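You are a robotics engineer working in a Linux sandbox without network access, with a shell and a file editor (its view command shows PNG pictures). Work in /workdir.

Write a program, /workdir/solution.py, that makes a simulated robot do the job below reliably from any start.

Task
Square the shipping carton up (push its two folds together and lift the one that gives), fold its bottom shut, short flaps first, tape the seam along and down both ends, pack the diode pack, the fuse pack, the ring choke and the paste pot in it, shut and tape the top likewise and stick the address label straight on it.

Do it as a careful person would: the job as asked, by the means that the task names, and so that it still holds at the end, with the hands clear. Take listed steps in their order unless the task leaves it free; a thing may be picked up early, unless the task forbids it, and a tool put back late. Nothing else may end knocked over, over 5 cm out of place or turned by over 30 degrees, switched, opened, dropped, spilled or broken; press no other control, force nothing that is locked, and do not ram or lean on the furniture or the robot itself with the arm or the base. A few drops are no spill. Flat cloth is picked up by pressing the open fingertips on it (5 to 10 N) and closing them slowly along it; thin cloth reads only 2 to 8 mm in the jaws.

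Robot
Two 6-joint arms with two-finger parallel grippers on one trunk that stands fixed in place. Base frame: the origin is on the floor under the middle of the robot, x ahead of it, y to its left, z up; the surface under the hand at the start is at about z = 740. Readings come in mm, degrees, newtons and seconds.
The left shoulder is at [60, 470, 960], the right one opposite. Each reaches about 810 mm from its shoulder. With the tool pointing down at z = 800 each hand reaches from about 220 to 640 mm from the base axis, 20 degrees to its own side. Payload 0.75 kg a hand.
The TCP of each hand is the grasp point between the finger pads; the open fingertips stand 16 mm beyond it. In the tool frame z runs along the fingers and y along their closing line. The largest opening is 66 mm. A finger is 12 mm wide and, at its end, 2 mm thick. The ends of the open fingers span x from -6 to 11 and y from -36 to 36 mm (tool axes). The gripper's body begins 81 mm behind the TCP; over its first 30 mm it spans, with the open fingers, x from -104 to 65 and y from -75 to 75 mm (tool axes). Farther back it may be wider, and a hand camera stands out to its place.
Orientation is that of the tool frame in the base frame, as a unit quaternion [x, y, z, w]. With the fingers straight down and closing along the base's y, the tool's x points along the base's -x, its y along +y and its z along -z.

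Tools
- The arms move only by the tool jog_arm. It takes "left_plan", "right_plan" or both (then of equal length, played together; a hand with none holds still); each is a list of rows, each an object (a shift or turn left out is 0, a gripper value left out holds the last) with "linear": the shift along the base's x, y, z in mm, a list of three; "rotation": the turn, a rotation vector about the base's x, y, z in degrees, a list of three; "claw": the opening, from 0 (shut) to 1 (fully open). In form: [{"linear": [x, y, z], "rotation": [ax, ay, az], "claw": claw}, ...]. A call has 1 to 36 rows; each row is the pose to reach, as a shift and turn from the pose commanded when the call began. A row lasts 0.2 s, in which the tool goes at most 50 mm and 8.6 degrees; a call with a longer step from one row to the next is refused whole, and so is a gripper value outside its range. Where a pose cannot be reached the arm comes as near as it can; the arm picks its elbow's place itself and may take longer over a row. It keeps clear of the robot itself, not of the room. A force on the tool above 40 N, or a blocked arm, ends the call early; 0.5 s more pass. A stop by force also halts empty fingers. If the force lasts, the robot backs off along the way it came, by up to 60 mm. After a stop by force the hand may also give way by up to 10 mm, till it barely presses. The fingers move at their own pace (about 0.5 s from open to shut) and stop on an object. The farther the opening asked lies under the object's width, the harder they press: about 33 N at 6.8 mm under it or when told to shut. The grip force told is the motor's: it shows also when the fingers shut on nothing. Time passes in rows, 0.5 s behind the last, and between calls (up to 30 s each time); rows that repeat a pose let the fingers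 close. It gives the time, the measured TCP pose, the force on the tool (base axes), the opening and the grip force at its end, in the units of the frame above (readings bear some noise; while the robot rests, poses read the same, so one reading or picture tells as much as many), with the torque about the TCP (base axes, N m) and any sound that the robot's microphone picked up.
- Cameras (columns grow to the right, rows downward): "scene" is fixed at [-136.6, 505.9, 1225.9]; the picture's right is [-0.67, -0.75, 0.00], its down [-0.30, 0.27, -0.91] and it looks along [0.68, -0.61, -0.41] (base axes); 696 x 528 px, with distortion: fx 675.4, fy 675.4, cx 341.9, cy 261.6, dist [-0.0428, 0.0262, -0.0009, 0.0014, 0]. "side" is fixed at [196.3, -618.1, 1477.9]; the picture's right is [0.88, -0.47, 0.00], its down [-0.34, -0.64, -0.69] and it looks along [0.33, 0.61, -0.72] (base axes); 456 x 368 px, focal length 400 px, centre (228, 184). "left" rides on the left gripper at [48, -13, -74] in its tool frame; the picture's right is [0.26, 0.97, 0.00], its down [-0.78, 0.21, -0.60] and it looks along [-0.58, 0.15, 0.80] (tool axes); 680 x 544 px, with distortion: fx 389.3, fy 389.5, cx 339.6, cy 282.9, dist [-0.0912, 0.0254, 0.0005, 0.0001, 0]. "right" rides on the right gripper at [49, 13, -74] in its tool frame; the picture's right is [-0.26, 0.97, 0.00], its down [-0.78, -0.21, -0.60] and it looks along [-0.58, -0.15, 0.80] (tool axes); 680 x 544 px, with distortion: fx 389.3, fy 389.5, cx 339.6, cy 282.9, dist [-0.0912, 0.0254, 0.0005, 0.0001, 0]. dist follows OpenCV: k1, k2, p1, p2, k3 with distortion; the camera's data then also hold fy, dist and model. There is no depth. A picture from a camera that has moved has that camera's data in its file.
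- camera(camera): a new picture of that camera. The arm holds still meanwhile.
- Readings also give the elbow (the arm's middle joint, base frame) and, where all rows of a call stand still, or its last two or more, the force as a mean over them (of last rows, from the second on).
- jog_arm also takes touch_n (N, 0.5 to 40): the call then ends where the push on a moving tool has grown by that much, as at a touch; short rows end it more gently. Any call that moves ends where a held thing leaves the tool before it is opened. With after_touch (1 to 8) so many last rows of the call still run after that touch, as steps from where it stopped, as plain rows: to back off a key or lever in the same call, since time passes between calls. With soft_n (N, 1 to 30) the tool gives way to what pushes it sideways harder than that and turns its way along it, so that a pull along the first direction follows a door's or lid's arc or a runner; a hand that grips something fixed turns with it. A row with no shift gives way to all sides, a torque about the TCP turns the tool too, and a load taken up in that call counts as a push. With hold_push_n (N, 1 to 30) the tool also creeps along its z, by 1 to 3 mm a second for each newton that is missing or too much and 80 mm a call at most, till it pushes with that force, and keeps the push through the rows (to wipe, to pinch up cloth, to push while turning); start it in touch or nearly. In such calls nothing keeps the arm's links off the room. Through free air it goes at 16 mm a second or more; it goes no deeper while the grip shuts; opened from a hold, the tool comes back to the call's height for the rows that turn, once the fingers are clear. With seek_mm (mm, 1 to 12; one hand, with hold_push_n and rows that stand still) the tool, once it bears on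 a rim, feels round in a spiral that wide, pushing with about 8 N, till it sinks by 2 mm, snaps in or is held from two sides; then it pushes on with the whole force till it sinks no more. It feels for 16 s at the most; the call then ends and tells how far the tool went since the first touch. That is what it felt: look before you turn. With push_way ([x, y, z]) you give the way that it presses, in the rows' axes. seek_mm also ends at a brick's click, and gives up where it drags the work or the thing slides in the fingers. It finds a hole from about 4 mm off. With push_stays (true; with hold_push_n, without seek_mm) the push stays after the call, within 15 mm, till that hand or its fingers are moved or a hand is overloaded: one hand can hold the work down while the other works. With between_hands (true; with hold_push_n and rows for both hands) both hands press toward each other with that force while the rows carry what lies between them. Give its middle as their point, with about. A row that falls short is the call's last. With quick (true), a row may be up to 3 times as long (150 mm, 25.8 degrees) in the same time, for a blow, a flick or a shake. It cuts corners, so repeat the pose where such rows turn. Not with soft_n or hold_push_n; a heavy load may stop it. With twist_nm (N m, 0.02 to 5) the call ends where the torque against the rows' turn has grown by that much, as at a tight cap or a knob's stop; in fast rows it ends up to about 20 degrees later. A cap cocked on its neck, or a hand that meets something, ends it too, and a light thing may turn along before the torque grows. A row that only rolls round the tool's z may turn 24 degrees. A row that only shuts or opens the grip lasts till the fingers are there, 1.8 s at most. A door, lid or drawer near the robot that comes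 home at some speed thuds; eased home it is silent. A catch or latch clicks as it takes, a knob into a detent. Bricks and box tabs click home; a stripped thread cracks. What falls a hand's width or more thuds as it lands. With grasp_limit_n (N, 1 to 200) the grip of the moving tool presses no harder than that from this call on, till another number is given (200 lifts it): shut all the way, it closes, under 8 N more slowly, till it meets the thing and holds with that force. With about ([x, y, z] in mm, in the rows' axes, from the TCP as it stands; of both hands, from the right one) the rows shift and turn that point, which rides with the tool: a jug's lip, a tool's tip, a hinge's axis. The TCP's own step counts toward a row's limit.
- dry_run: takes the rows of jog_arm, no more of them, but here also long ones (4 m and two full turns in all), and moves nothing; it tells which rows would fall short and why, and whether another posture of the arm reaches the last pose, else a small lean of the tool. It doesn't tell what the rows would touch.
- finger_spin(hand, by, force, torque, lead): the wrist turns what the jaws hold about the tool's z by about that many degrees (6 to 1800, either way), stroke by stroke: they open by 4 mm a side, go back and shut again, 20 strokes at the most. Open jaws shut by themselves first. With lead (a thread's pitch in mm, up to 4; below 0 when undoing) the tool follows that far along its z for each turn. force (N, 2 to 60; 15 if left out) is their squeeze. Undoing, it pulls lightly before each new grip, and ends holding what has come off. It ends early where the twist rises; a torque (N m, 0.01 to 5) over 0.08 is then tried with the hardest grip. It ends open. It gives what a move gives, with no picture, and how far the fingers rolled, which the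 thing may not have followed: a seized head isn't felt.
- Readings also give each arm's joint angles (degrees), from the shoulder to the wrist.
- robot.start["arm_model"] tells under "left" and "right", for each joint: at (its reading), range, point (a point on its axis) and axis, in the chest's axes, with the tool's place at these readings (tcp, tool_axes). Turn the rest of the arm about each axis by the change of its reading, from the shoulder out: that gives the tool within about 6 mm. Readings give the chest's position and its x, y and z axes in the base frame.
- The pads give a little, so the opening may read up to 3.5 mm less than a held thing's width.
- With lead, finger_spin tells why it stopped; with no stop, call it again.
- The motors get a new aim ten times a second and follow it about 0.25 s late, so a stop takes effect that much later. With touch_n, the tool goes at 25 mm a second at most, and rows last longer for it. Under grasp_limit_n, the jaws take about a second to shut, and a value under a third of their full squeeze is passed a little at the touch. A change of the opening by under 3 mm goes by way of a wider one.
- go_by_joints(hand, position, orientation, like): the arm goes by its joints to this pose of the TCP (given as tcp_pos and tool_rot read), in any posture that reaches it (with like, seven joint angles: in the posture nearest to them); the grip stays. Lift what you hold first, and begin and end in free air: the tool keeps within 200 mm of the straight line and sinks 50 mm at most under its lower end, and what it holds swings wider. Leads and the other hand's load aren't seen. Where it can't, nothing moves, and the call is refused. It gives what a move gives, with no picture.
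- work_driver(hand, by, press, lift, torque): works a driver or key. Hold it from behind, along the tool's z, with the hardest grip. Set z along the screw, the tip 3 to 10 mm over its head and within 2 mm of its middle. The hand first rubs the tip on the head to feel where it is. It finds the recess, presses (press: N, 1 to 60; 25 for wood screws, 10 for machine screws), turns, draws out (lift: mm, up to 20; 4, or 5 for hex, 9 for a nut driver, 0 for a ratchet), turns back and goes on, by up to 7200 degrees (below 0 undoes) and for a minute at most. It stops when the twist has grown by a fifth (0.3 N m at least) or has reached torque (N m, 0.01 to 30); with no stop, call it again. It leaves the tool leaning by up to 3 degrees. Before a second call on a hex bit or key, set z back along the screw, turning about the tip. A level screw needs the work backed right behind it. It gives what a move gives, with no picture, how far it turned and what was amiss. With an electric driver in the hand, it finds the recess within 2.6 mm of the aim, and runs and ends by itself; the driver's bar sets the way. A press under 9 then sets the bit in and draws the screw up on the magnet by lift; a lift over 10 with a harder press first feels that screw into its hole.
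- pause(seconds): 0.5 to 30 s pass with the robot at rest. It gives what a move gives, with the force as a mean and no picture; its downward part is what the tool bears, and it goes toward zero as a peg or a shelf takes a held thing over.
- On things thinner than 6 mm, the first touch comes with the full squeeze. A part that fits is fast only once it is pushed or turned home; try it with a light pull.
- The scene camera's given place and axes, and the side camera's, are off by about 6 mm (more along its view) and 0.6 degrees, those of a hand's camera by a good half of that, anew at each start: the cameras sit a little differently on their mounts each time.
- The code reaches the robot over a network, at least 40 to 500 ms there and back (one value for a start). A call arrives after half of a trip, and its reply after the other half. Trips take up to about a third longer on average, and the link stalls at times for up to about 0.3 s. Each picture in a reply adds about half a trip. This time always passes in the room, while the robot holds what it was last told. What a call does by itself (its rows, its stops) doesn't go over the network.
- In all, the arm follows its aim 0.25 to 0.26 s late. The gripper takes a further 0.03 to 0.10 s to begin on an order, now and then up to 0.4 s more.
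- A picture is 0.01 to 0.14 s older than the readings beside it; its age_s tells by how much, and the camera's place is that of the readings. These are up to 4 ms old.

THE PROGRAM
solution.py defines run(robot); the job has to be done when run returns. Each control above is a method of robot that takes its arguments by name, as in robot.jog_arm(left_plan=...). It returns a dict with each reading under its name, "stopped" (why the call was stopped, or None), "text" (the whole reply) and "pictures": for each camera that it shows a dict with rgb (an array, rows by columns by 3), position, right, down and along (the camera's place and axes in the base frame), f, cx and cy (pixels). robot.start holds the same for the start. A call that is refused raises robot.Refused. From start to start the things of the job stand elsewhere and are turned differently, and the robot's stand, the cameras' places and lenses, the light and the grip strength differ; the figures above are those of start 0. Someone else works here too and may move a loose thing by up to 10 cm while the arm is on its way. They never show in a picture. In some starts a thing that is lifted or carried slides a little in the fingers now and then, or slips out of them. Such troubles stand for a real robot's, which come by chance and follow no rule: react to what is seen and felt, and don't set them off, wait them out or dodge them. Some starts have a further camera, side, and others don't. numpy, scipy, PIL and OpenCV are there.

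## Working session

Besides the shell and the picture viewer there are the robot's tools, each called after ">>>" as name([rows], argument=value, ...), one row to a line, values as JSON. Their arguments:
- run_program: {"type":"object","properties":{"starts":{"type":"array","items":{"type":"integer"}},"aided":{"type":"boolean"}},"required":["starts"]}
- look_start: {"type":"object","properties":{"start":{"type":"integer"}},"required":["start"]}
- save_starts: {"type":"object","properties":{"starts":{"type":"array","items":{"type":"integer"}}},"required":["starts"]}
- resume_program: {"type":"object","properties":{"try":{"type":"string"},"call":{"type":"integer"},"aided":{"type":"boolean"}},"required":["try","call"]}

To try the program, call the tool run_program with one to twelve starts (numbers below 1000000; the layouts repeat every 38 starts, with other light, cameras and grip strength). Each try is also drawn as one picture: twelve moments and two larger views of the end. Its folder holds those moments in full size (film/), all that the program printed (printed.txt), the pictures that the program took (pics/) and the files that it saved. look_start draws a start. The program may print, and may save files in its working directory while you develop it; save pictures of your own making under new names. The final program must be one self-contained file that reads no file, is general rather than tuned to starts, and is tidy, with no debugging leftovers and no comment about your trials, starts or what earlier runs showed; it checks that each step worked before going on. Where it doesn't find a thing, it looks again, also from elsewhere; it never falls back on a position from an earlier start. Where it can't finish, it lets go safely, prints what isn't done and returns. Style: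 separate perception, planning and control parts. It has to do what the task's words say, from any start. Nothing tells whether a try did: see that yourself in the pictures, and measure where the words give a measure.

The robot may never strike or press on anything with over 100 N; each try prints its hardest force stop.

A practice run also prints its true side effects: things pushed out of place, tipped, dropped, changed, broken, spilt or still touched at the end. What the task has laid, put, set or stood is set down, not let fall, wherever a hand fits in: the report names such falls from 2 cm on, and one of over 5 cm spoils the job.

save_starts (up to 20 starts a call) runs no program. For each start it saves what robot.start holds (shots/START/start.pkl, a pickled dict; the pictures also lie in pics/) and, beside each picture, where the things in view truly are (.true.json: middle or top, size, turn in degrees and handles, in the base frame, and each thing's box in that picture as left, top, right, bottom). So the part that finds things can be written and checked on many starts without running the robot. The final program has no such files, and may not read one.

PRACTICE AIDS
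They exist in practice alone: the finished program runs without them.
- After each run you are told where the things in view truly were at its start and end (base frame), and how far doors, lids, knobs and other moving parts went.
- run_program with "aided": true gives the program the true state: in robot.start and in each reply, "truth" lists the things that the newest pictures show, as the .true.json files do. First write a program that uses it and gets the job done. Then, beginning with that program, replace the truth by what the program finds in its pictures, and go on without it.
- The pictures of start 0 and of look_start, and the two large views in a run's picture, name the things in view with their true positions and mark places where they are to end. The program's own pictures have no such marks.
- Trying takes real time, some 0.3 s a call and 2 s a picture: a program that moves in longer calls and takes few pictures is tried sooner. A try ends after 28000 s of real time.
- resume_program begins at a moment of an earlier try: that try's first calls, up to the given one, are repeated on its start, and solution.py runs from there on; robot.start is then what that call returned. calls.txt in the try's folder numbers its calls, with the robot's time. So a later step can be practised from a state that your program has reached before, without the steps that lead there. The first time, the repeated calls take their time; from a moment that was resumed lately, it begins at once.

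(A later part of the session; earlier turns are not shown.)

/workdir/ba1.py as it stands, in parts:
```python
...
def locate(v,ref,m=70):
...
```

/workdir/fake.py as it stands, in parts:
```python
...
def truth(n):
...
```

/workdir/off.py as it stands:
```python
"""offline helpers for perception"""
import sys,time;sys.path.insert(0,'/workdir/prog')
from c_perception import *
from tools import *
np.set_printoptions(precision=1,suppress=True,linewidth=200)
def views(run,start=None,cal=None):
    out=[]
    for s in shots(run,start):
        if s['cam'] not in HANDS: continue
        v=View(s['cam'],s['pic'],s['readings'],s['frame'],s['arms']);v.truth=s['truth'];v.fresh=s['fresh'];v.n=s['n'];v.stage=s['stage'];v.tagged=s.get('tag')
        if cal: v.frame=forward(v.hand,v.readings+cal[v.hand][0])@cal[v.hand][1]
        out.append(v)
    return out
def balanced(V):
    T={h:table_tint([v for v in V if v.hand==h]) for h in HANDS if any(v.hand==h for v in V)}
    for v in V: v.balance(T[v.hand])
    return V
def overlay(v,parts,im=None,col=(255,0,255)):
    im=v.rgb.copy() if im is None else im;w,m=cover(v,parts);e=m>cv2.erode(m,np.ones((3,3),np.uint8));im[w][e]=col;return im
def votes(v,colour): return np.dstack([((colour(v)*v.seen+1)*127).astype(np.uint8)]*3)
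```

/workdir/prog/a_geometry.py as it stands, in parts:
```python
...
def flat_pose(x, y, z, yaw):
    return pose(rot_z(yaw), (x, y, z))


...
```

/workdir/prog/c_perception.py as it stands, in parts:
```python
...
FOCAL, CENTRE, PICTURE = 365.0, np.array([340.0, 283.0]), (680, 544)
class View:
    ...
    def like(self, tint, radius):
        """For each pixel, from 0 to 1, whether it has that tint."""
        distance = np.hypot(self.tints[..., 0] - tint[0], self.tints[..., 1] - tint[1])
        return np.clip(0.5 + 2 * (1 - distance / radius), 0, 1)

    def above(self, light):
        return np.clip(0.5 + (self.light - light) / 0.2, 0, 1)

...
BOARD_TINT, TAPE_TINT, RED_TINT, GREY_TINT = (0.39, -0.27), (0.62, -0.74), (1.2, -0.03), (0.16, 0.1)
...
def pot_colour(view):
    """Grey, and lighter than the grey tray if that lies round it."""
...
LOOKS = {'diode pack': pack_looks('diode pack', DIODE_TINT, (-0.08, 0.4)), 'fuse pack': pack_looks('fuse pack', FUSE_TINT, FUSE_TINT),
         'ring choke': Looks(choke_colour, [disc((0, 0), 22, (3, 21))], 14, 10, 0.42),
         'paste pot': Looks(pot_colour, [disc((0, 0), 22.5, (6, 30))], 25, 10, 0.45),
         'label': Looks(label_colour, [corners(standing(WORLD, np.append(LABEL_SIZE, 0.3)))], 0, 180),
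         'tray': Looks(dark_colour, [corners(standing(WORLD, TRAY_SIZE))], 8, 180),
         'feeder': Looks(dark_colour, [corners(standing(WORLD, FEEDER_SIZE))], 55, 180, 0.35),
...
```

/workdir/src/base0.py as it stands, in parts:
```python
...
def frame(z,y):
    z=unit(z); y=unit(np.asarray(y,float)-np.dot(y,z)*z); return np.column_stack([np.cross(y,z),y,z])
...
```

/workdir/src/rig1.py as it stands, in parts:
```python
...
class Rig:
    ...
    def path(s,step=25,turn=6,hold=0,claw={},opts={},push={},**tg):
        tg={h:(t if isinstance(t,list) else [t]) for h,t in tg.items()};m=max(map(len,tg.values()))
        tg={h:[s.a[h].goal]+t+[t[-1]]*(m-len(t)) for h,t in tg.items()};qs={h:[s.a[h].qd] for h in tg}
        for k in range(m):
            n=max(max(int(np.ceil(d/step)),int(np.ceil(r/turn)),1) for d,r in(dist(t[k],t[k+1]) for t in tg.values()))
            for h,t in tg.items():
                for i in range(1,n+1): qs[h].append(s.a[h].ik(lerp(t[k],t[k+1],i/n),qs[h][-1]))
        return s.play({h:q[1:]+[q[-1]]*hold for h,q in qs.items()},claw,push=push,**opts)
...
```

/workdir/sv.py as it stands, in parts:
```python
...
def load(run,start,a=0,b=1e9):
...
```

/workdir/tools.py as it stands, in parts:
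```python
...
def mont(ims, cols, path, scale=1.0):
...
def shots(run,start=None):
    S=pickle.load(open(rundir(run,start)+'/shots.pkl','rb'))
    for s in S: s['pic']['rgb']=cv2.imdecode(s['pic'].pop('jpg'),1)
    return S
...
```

```bash
cd /workdir && cat sv.py; ls -la runs/*/shots.pkl | awk '{print $9,int($5/1e6)}' | tr '\n' ' '; sed -n '/^class View/,/^def /p' prog/c_perception.py | head -75
```

```text
"""sv.py run start first last [scale]: the pictures of those calls with the believed carton drawn in"""
from off import *
import b_models
def rich(x):
    if isinstance(x,tuple) and len(x)==3 and isinstance(x[0],str) and x[0]=='@':
        o=object.__new__(getattr(b_models,x[1])); vars(o).update({k:rich(v) for k,v in x[2].items()}); return o
    if isinstance(x,dict): return {k:rich(v) for k,v in x.items()}
    return x
def load(run,start,a=0,b=1e9):
    out=[]
    for s in pickle.load(open(rundir(run,start)+'/shots.pkl','rb')):
        if a<=s['n']<=b:
            s['pic']['rgb']=cv2.imdecode(s['pic'].pop('jpg'),1)
            v=View(s['cam'],s['pic'],s['readings'],s['frame'],s['arms']);v.truth=s['truth'];v.n=s['n'];v.stage=s['stage'];v.tag=s['tag'];v.scene=rich(pickle.loads(s['scene']));v.fresh=s['fresh']
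            if s['tint'] is not None: v.balance(s['tint'])
            out.append(v)
    return out
def drawn(v,c=None):
    im=v.rgb.copy();c=c or v.scene.carton
    if c is not None: overlay(v,[corners(b) for b in c.blocks()],im)
    return tag(im,f'{v.n} {v.tag[-28:]}')
if __name__=='__main__':
    a=sys.argv[1:];V=load(*map(int,a[:4]));mont([drawn(v) for v in V],min(len(V),3),'tmp/a.png',float(a[4]) if len(a)>4 else .6)
runs/050_start15/shots.pkl 11 runs/050_start16/shots.pkl 10 runs/050_start27/shots.pkl 11 runs/050_start3/shots.pkl 11 runs/050_start34/shots.pkl 10 runs/050_start9/shots.pkl 10 runs/051_start0/shots.pkl 15 runs/051_start27/shots.pkl 34 runs/051_start9/shots.pkl 17 runs/052_start0/shots.pkl 22 runs/052_start27/shots.pkl 28 runs/052_start9/shots.pkl 21 runs/053_start0/shots.pkl 10 runs/054_start0/shots.pkl 8 runs/055_start0/shots.pkl 6 runs/056_start0/shots.pkl 3 runs/057_start0/shots.pkl 1 runs/058_start0/shots.pkl 1 runs/059_start0/shots.pkl 1 runs/060_start0/shots.pkl 1 runs/061_start0/shots.pkl 1 runs/062_start0/shots.pkl 3 runs/063_start0/shots.pkl 5 runs/064_start0/shots.pkl 11 runs/065_start0/shots.pkl 0 runs/067_start0/shots.pkl 7 runs/068_start10/shots.pkl 11 runs/068_start11/shots.pkl 10 runs/068_start12/shots.pkl 10 runs/068_start13/shots.pkl 10 runs/068_start17/shots.pkl 10 runs/068_start19/shots.pkl 10 runs/068_start20/shots.pkl 10 runs/068_start22/shots.pkl 10 runs/068_start23/shots.pkl 10 runs/068_start24/shots.pkl 10 runs/068_start5/shots.pkl 10 runs/068_start6/shots.pkl 10 runs/069_start16/shots.pkl 12 runs/069_start22/shots.pkl 12 runs/071_start11/shots.pkl 18 runs/071_start24/shots.pkl 38 runs/072_start14/shots.pkl 30 runs/072_start5/shots.pkl 37 runs/072_start7/shots.pkl 38 runs/072_start9/shots.pkl 37 runs/073_start4/shots.pkl 16 runs/073_start7/shots.pkl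 17 runs/073_start9/shots.pkl 16 runs/074_start25/shots.pkl 29 class View:
    """A hand camera's picture, freed of distortion, with the pixels that the arms may hide."""

    def __init__(self, hand, picture, readings, frame, arms):
        self.hand, self.readings, self.frame = hand, readings, frame
        lens = np.array([[picture['f'], 0, picture['cx']], [0, picture.get('fy', picture['f']), picture['cy']], [0, 0, 1]])
        ideal = np.array([[FOCAL, 0, CENTRE[0]], [0, FOCAL, CENTRE[1]], [0, 0, 1]])
        maps = cv2.initUndistortRectifyMap(lens, np.array(picture.get('dist', np.zeros(5)), float), None, ideal, PICTURE, cv2.CV_32FC1)
        self.rgb = cv2.remap(picture['rgb'], *maps, cv2.INTER_LINEAR, borderMode=cv2.BORDER_REPLICATE)
        inside = cv2.remap(np.ones(picture['rgb'].shape[:2], np.uint8), *maps, cv2.INTER_NEAREST)
        dark = cv2.dilate((cv2.blur(self.rgb, (3, 3)).max(-1) < 75).astype(np.uint8), np.ones((5, 5), np.uint8))
        self.seen = inside > (dark & self.covered(arms))
        red, green, blue = cv2.split(np.log(cv2.GaussianBlur(self.rgb, (0, 0), 0.7).astype(np.float32) + 4))
        self.tints, self.light = np.dstack([red - green, blue - green]), green

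    def covered(self, balls):
        """The mask of the pixels in front of which the balls lie."""
        mask = np.zeros(PICTURE[::-1], np.uint8)
        for centre, radius in zip(apply(inverse(self.frame), balls[:, :3]), balls[:, 3]):
            if centre[2] > radius + 25 and np.abs(centre[:2]).max() < 2 * centre[2]:
                pixel = CENTRE + FOCAL * centre[:2] / centre[2]
                cv2.circle(mask, tuple(pixel.astype(int)), int(FOCAL * (radius + 6) * np.linalg.norm(centre) / centre[2] ** 2), 1, -1)
        return mask

    def balance(self, table_tint):
        """From here on colours and brightness are told against the bench mat's."""
        self.tints -= table_tint
        mat = self.seen & (self.like((0, 0), 0.08) > 0.5)
        self.light -= np.percentile(self.light[mat], 60) if mat.sum() > 2000 else 5.0
        return self

    def like(self, tint, radius):
        """For each pixel, from 0 to 1, whether it has that tint."""
        distance = np.hypot(self.tints[..., 0] - tint[0], self.tints[..., 1] - tint[1])
        return np.clip(0.5 + 2 * (1 - distance / radius), 0, 1)

    def above(self, light):
        return np.clip(0.5 + (self.light - light) / 0.2, 0, 1)

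    def project(self, points):
        local = (np.asarray(points, float) - self.frame[:3, 3]) @ self.frame[:3, :3]
        return CENTRE + FOCAL * local[..., :2] / np.maximum(local[..., 2:], 20)

    def rays(self, pixels):
        flat = (np.asarray(pixels, float) - CENTRE) / FOCAL
        rays = np.concatenate([flat, np.ones(flat.shape[:-1] + (1,))], -1) @ self.frame[:3, :3].T
        return rays / np.linalg.norm(rays, axis=-1, keepdims=True)


def find_tracks(views):
```

```bash
cd /workdir && cat > tmp/v2.py <<'E'
from sv import *
V=[v for v in load(73,4) if 'gun' in v.tag][:2]
W=[v for v in load(74,25,30,56)]
print([(v.n,v.tag[-20:]) for v in W])
t=W[-1].truth['paste pot']['centre']
ims=[tag(v.rgb.copy(),str(v.n)) for v in V]
for v in W[3:9:2]:
    f,q=locate([v],'paste pot',flat_pose(*t[:2],v.scene.table+5,0),0); g,q2=locate([v],'paste pot',flat_pose(*t[:2],v.scene.table+5,0),110)
    print(v.n,t,f[:3,3].round(),round(q,2),g[:3,3].round(),round(q2,2))
for v in (W[3],W[5]):
    ims+=[tag(v.rgb.copy(),str(v.n)),np.dstack([((pot_colour(v)+1)*127).astype(np.uint8)]*3)]
mont(ims,2,'tmp/a.png',.75)
E
./py tmp/v2.py
```

```text
[(32, 'calibrate>init'), (34, 'calibrate>init'), (38, 'eeder>find>look>init'), (40, 'eeder>find>look>init'), (42, 'urvey>find>look>init'), (44, 'urvey>find>look>init'), (46, 'urvey>find>look>init'), (48, 'urvey>find>look>init'), (50, 'urvey>find>look>init'), (52, 'urvey>find>look>init'), (54, 'urvey>find>look>init')]
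40 [608.0, 227.0, 760.0] [606. 220. 746.] 0.68 [564.  99. 746.] 0.25
44 [608.0, 227.0, 760.0] [617. 227. 741.] 0.34 [545. 110. 741.] 0.24
48 [608.0, 227.0, 760.0] [616. 226. 741.] 0.35 [616. 227. 741.] 0.34
```

View /workdir/tmp/a.png

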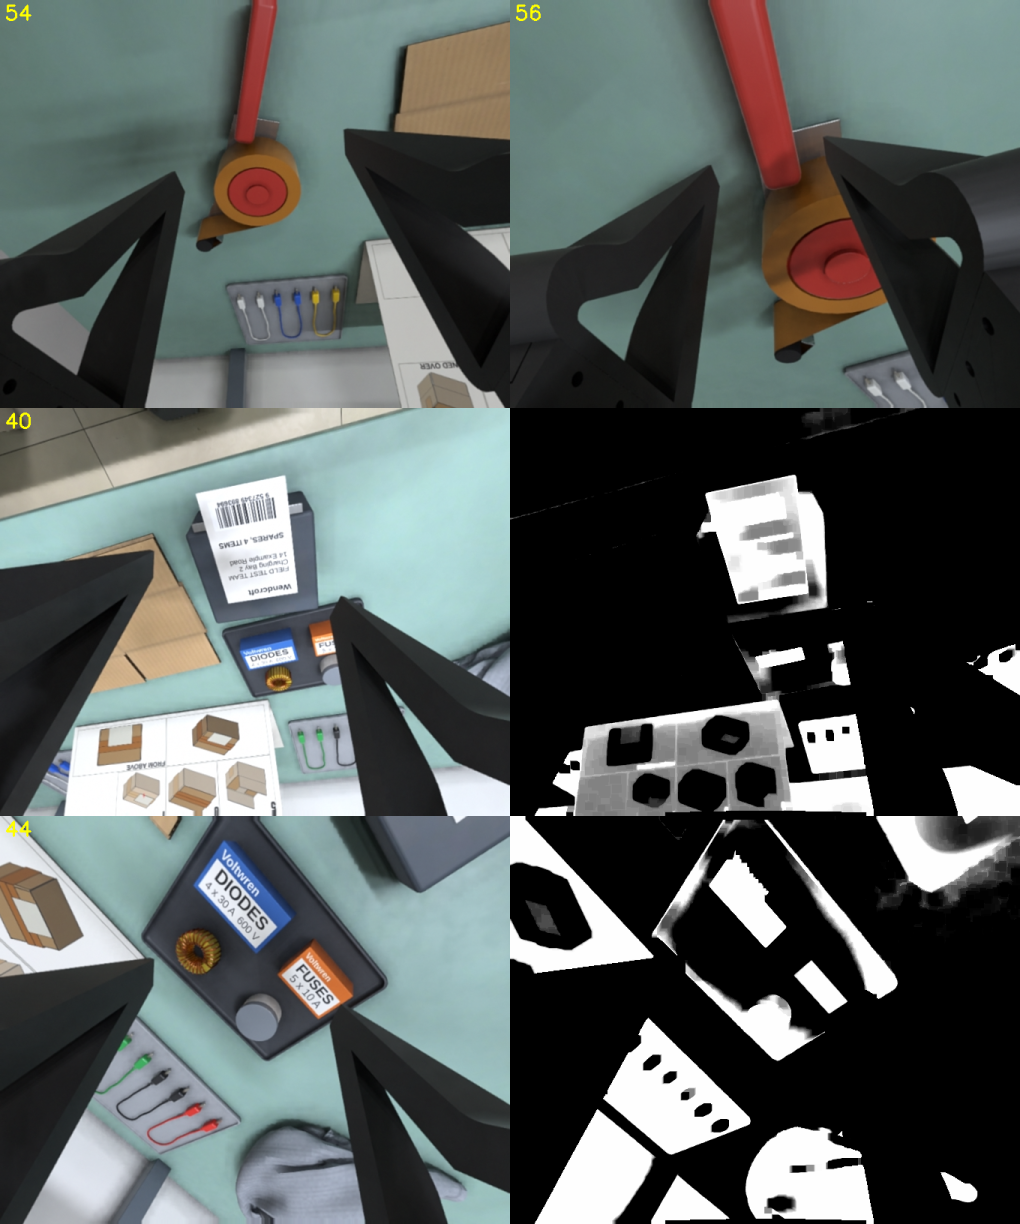

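```bash
cd /workdir && cat off.py | head -20; cat > tmp/v3.py <<'E'
from sv import *
import glob,c_perception as P
def new(view):
    mat = view.like((0, 0), 0.07)
    radius = FOCAL * 33 / (view.frame[2, 3] - 750)
    wide = (cv2.distanceTransform((cv2.blur(mat,(5,5)) < 0.5).astype(np.uint8), cv2.DIST_L2, 5) > radius) & view.seen
    alone = (cv2.distanceTransform((~wide).astype(np.uint8), cv2.DIST_L2, 5) > 1.4 * radius).astype(np.float32)
    grey = view.like(GREY_TINT, 0.1 + 0.03 * alone) * (1 - mat) * view.seen
    size=(int(4*radius),)*2
    around = cv2.blur(grey * np.clip(view.light + 1, -0.5, 0.5), size) - 1 - 0.7 * alone
    return 2 * cv2.morphologyEx(grey * view.above(around + 0.23), cv2.MORPH_CLOSE, np.ones((9, 9), np.uint8)) - 1
if __name__=='__main__':
  old=LOOKS['paste pot'].colour
  for f in sorted(glob.glob('runs/0[67]*/shots.pkl')):
    run,n=int(f[5:8]),int(f.split('start')[1].split('/')[0])
    if run<68: continue
    V=[v for v in load(run,n,0,60) if v.stage==1 and v.hand=='left' and 'feeder' not in v.tag][:2]
    if len(V)<2 or 'paste pot' not in V[-1].truth: continue
    T=V[-1].truth;t=np.array(T['paste pot']['centre']);c=T['goods tray']['centre'] if 'goods tray' in T else t
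    out=[]
    for fn in (old,new):
        LOOKS['paste pot'].colour=fn
        for vs in (V,V[:1],V[1:]):
            g,q=locate(vs,'paste pot',flat_pose(*c[:2],V[0].scene.table+5,0),95);out.append(f'{np.linalg.norm(g[:2,3]-t[:2]):3.0f}/{q:.2f}')
        out.append('|')
    print(run,n,*out)
E
./py tmp/v3.py
```

```text
"""offline helpers for perception"""
import sys,time;sys.path.insert(0,'/workdir/prog')
from c_perception import *
from tools import *
np.set_printoptions(precision=1,suppress=True,linewidth=200)
def views(run,start=None,cal=None):
    out=[]
    for s in shots(run,start):
        if s['cam'] not in HANDS: continue
        v=View(s['cam'],s['pic'],s['readings'],s['frame'],s['arms']);v.truth=s['truth'];v.fresh=s['fresh'];v.n=s['n'];v.stage=s['stage'];v.tagged=s.get('tag')
        if cal: v.frame=forward(v.hand,v.readings+cal[v.hand][0])@cal[v.hand][1]
        out.append(v)
    return out
def balanced(V):
    T={h:table_tint([v for v in V if v.hand==h]) for h in HANDS if any(v.hand==h for v in V)}
    for v in V: v.balance(T[v.hand])
    return V
def overlay(v,parts,im=None,col=(255,0,255)):
    im=v.rgb.copy() if im is None else im;w,m=cover(v,parts);e=m>cv2.erode(m,np.ones((3,3),np.uint8));im[w][e]=col;return im
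def votes(v,colour): return np.dstack([((colour(v)*v.seen+1)*127).astype(np.uint8)]*3)
68 10   5/0.87   5/0.83   5/0.92 |   5/0.90   5/0.89   5/0.92 |
68 11   8/0.50  30/0.34  11/0.50 |   6/0.80   5/0.79   5/0.82 |
68 12   3/0.88 137/0.31   3/0.88 |   3/0.90 117/0.24   3/0.90 |
68 13   7/0.75   7/0.70   7/0.82 |   7/0.86   7/0.90   7/0.84 |
68 17   7/0.82   7/0.77   7/0.84 |   7/0.83   7/0.77   7/0.85 |
68 19   0/0.83   1/0.76   1/0.91 |   0/0.88   1/0.91   1/0.91 |
68 20   6/0.50  43/0.26   5/0.63 |   4/0.81   4/0.86   5/0.81 |
68 22   5/0.90 143/0.34   5/0.90 |   5/0.92 128/0.23   5/0.92 |
68 23   6/0.78   5/0.83   6/0.75 |   6/0.84   5/0.83   5/0.86 |
68 24   5/0.79   5/0.73   5/0.87 |   5/0.87   5/0.88   5/0.88 |
68 5   2/0.77 140/0.33   2/0.90 |   2/0.84   2/0.83   2/0.90 |
68 6   6/0.91 131/0.31   6/0.91 |   6/0.91 117/0.23   6/0.91 |
69 16   4/0.60   2/0.59   4/0.59 |   5/0.82   5/0.80   4/0.84 |
69 22   6/0.90 143/0.33   6/0.90 |   6/0.90 128/0.22   6/0.90 |
71 11  10/0.46  30/0.33  12/0.51 |   6/0.82   6/0.80   7/0.82 |
71 24   5/0.78   5/0.73   5/0.87 |   5/0.87   5/0.89   5/0.87 |
72 14   6/0.86   6/0.77   6/0.90 |   6/0.88   7/0.85   6/0.90 |
72 5   3/0.76 141/0.31   3/0.88 |   3/0.82   2/0.82   3/0.86 |
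72 7   5/0.39   6/0.38 128/0.23 |   2/0.76   2/0.74   2/0.79 |
72 9   5/0.77   6/0.83   4/0.78 |   5/0.74   6/0.83 129/0.30 |
73 4   5/0.73 158/0.35   5/0.92 |   5/0.79 124/0.23   5/0.93 |
73 7   4/0.38   3/0.46 128/0.23 |   3/0.79   2/0.78   3/0.81 |
73 9   5/0.78   6/0.84   5/0.76 |   5/0.74   6/0.83 129/0.29 |
74 25 132/0.26  27/0.37 133/0.24 |   7/0.72   8/0.86   6/0.72 |
```

```bash
cd /workdir && cat > tmp/v4.py <<'E'
import sys;sys.path.insert(0,'tmp')
from v3 import *
V=[v for v in load(72,9,0,60) if v.stage==1 and v.hand=='left' and 'feeder' not in v.tag][1:2]
ims=[]
for v in V: ims+=[v.rgb,votes(v,new)]
mont(ims,2,'tmp/a.png',.7)
E
./py tmp/v4.py; ls runs/*/pics 2>/dev/null | head -5; ls runs/066_start0 runs/064_start0
```

```text
runs/064_start0:
calls.txt
film.png
out.txt
printed.txt
shots.pkl
snap_284_scene.png
snap_287_scene.png
snap_289_scene.png
snap_291_scene.png
snap_293_scene.png
snap_295_scene.png
snap_310_scene.png
snap_313_scene.png
snap_315_scene.png
snap_317_scene.png
snap_319_scene.png
snap_321_scene.png
snap_350_scene.png
snap_356_scene.png
snap_359_scene.png
snap_371_scene.png
snap_375_scene.png
solution.py
states.pkl
trace.txt

runs/066_start0:
calls.txt
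film.png
out.txt
printed.txt
snap_362_scene.png
snap_364_scene.png
snap_367_scene.png
snap_407_scene.png
snap_409_scene.png
snap_412_scene.png
snap_535_scene.png
snap_537_scene.png
snap_540_scene.png
solution.py
states.pkl
trace.txt
```

View /workdir/tmp/a.png

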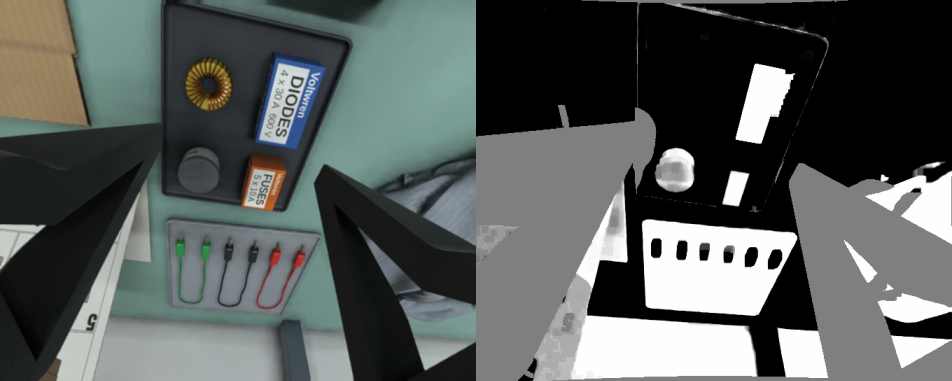

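```bash
cd /workdir && ls && wc -l prog/*.py && ls runs | tail -30 && df -h . | tail -1
```

```text
ba1.py
ba2.py
ba3.py
ba4.py
build.py
chk.py
cr.py
dev.py
dry.py
ed.py
fake.py
g1.py
g2.py
g3.py
g4.py
g5.py
g6.py
hull.py
o.sh
off.py
pics
prog
prog_72
py
runs
shots
show.py
sn.py
solution.py
src
start0
sv.py
t.sh
tmp
tools.py
   211 prog/a_geometry.py
   270 prog/b_models.py
   445 prog/c_perception.py
   169 prog/d_planning.py
   800 prog/d_stages.py
   249 prog/e_control.py
   897 prog/f_job.py
  3041 total
071_start5
071_start6
071_start68
072_start0
072_start10
072_start11
072_start14
072_start17
072_start18
072_start2
072_start24
072_start4
072_start5
072_start7
072_start9
073_start4
073_start7
073_start9
074_start14
074_start18
074_start19
074_start20
074_start21
074_start25
074_start26
074_start28
074_start4
074_start5
074_start7
074_start9
/dev/vda        252G  2.9G   79G   4% /
```

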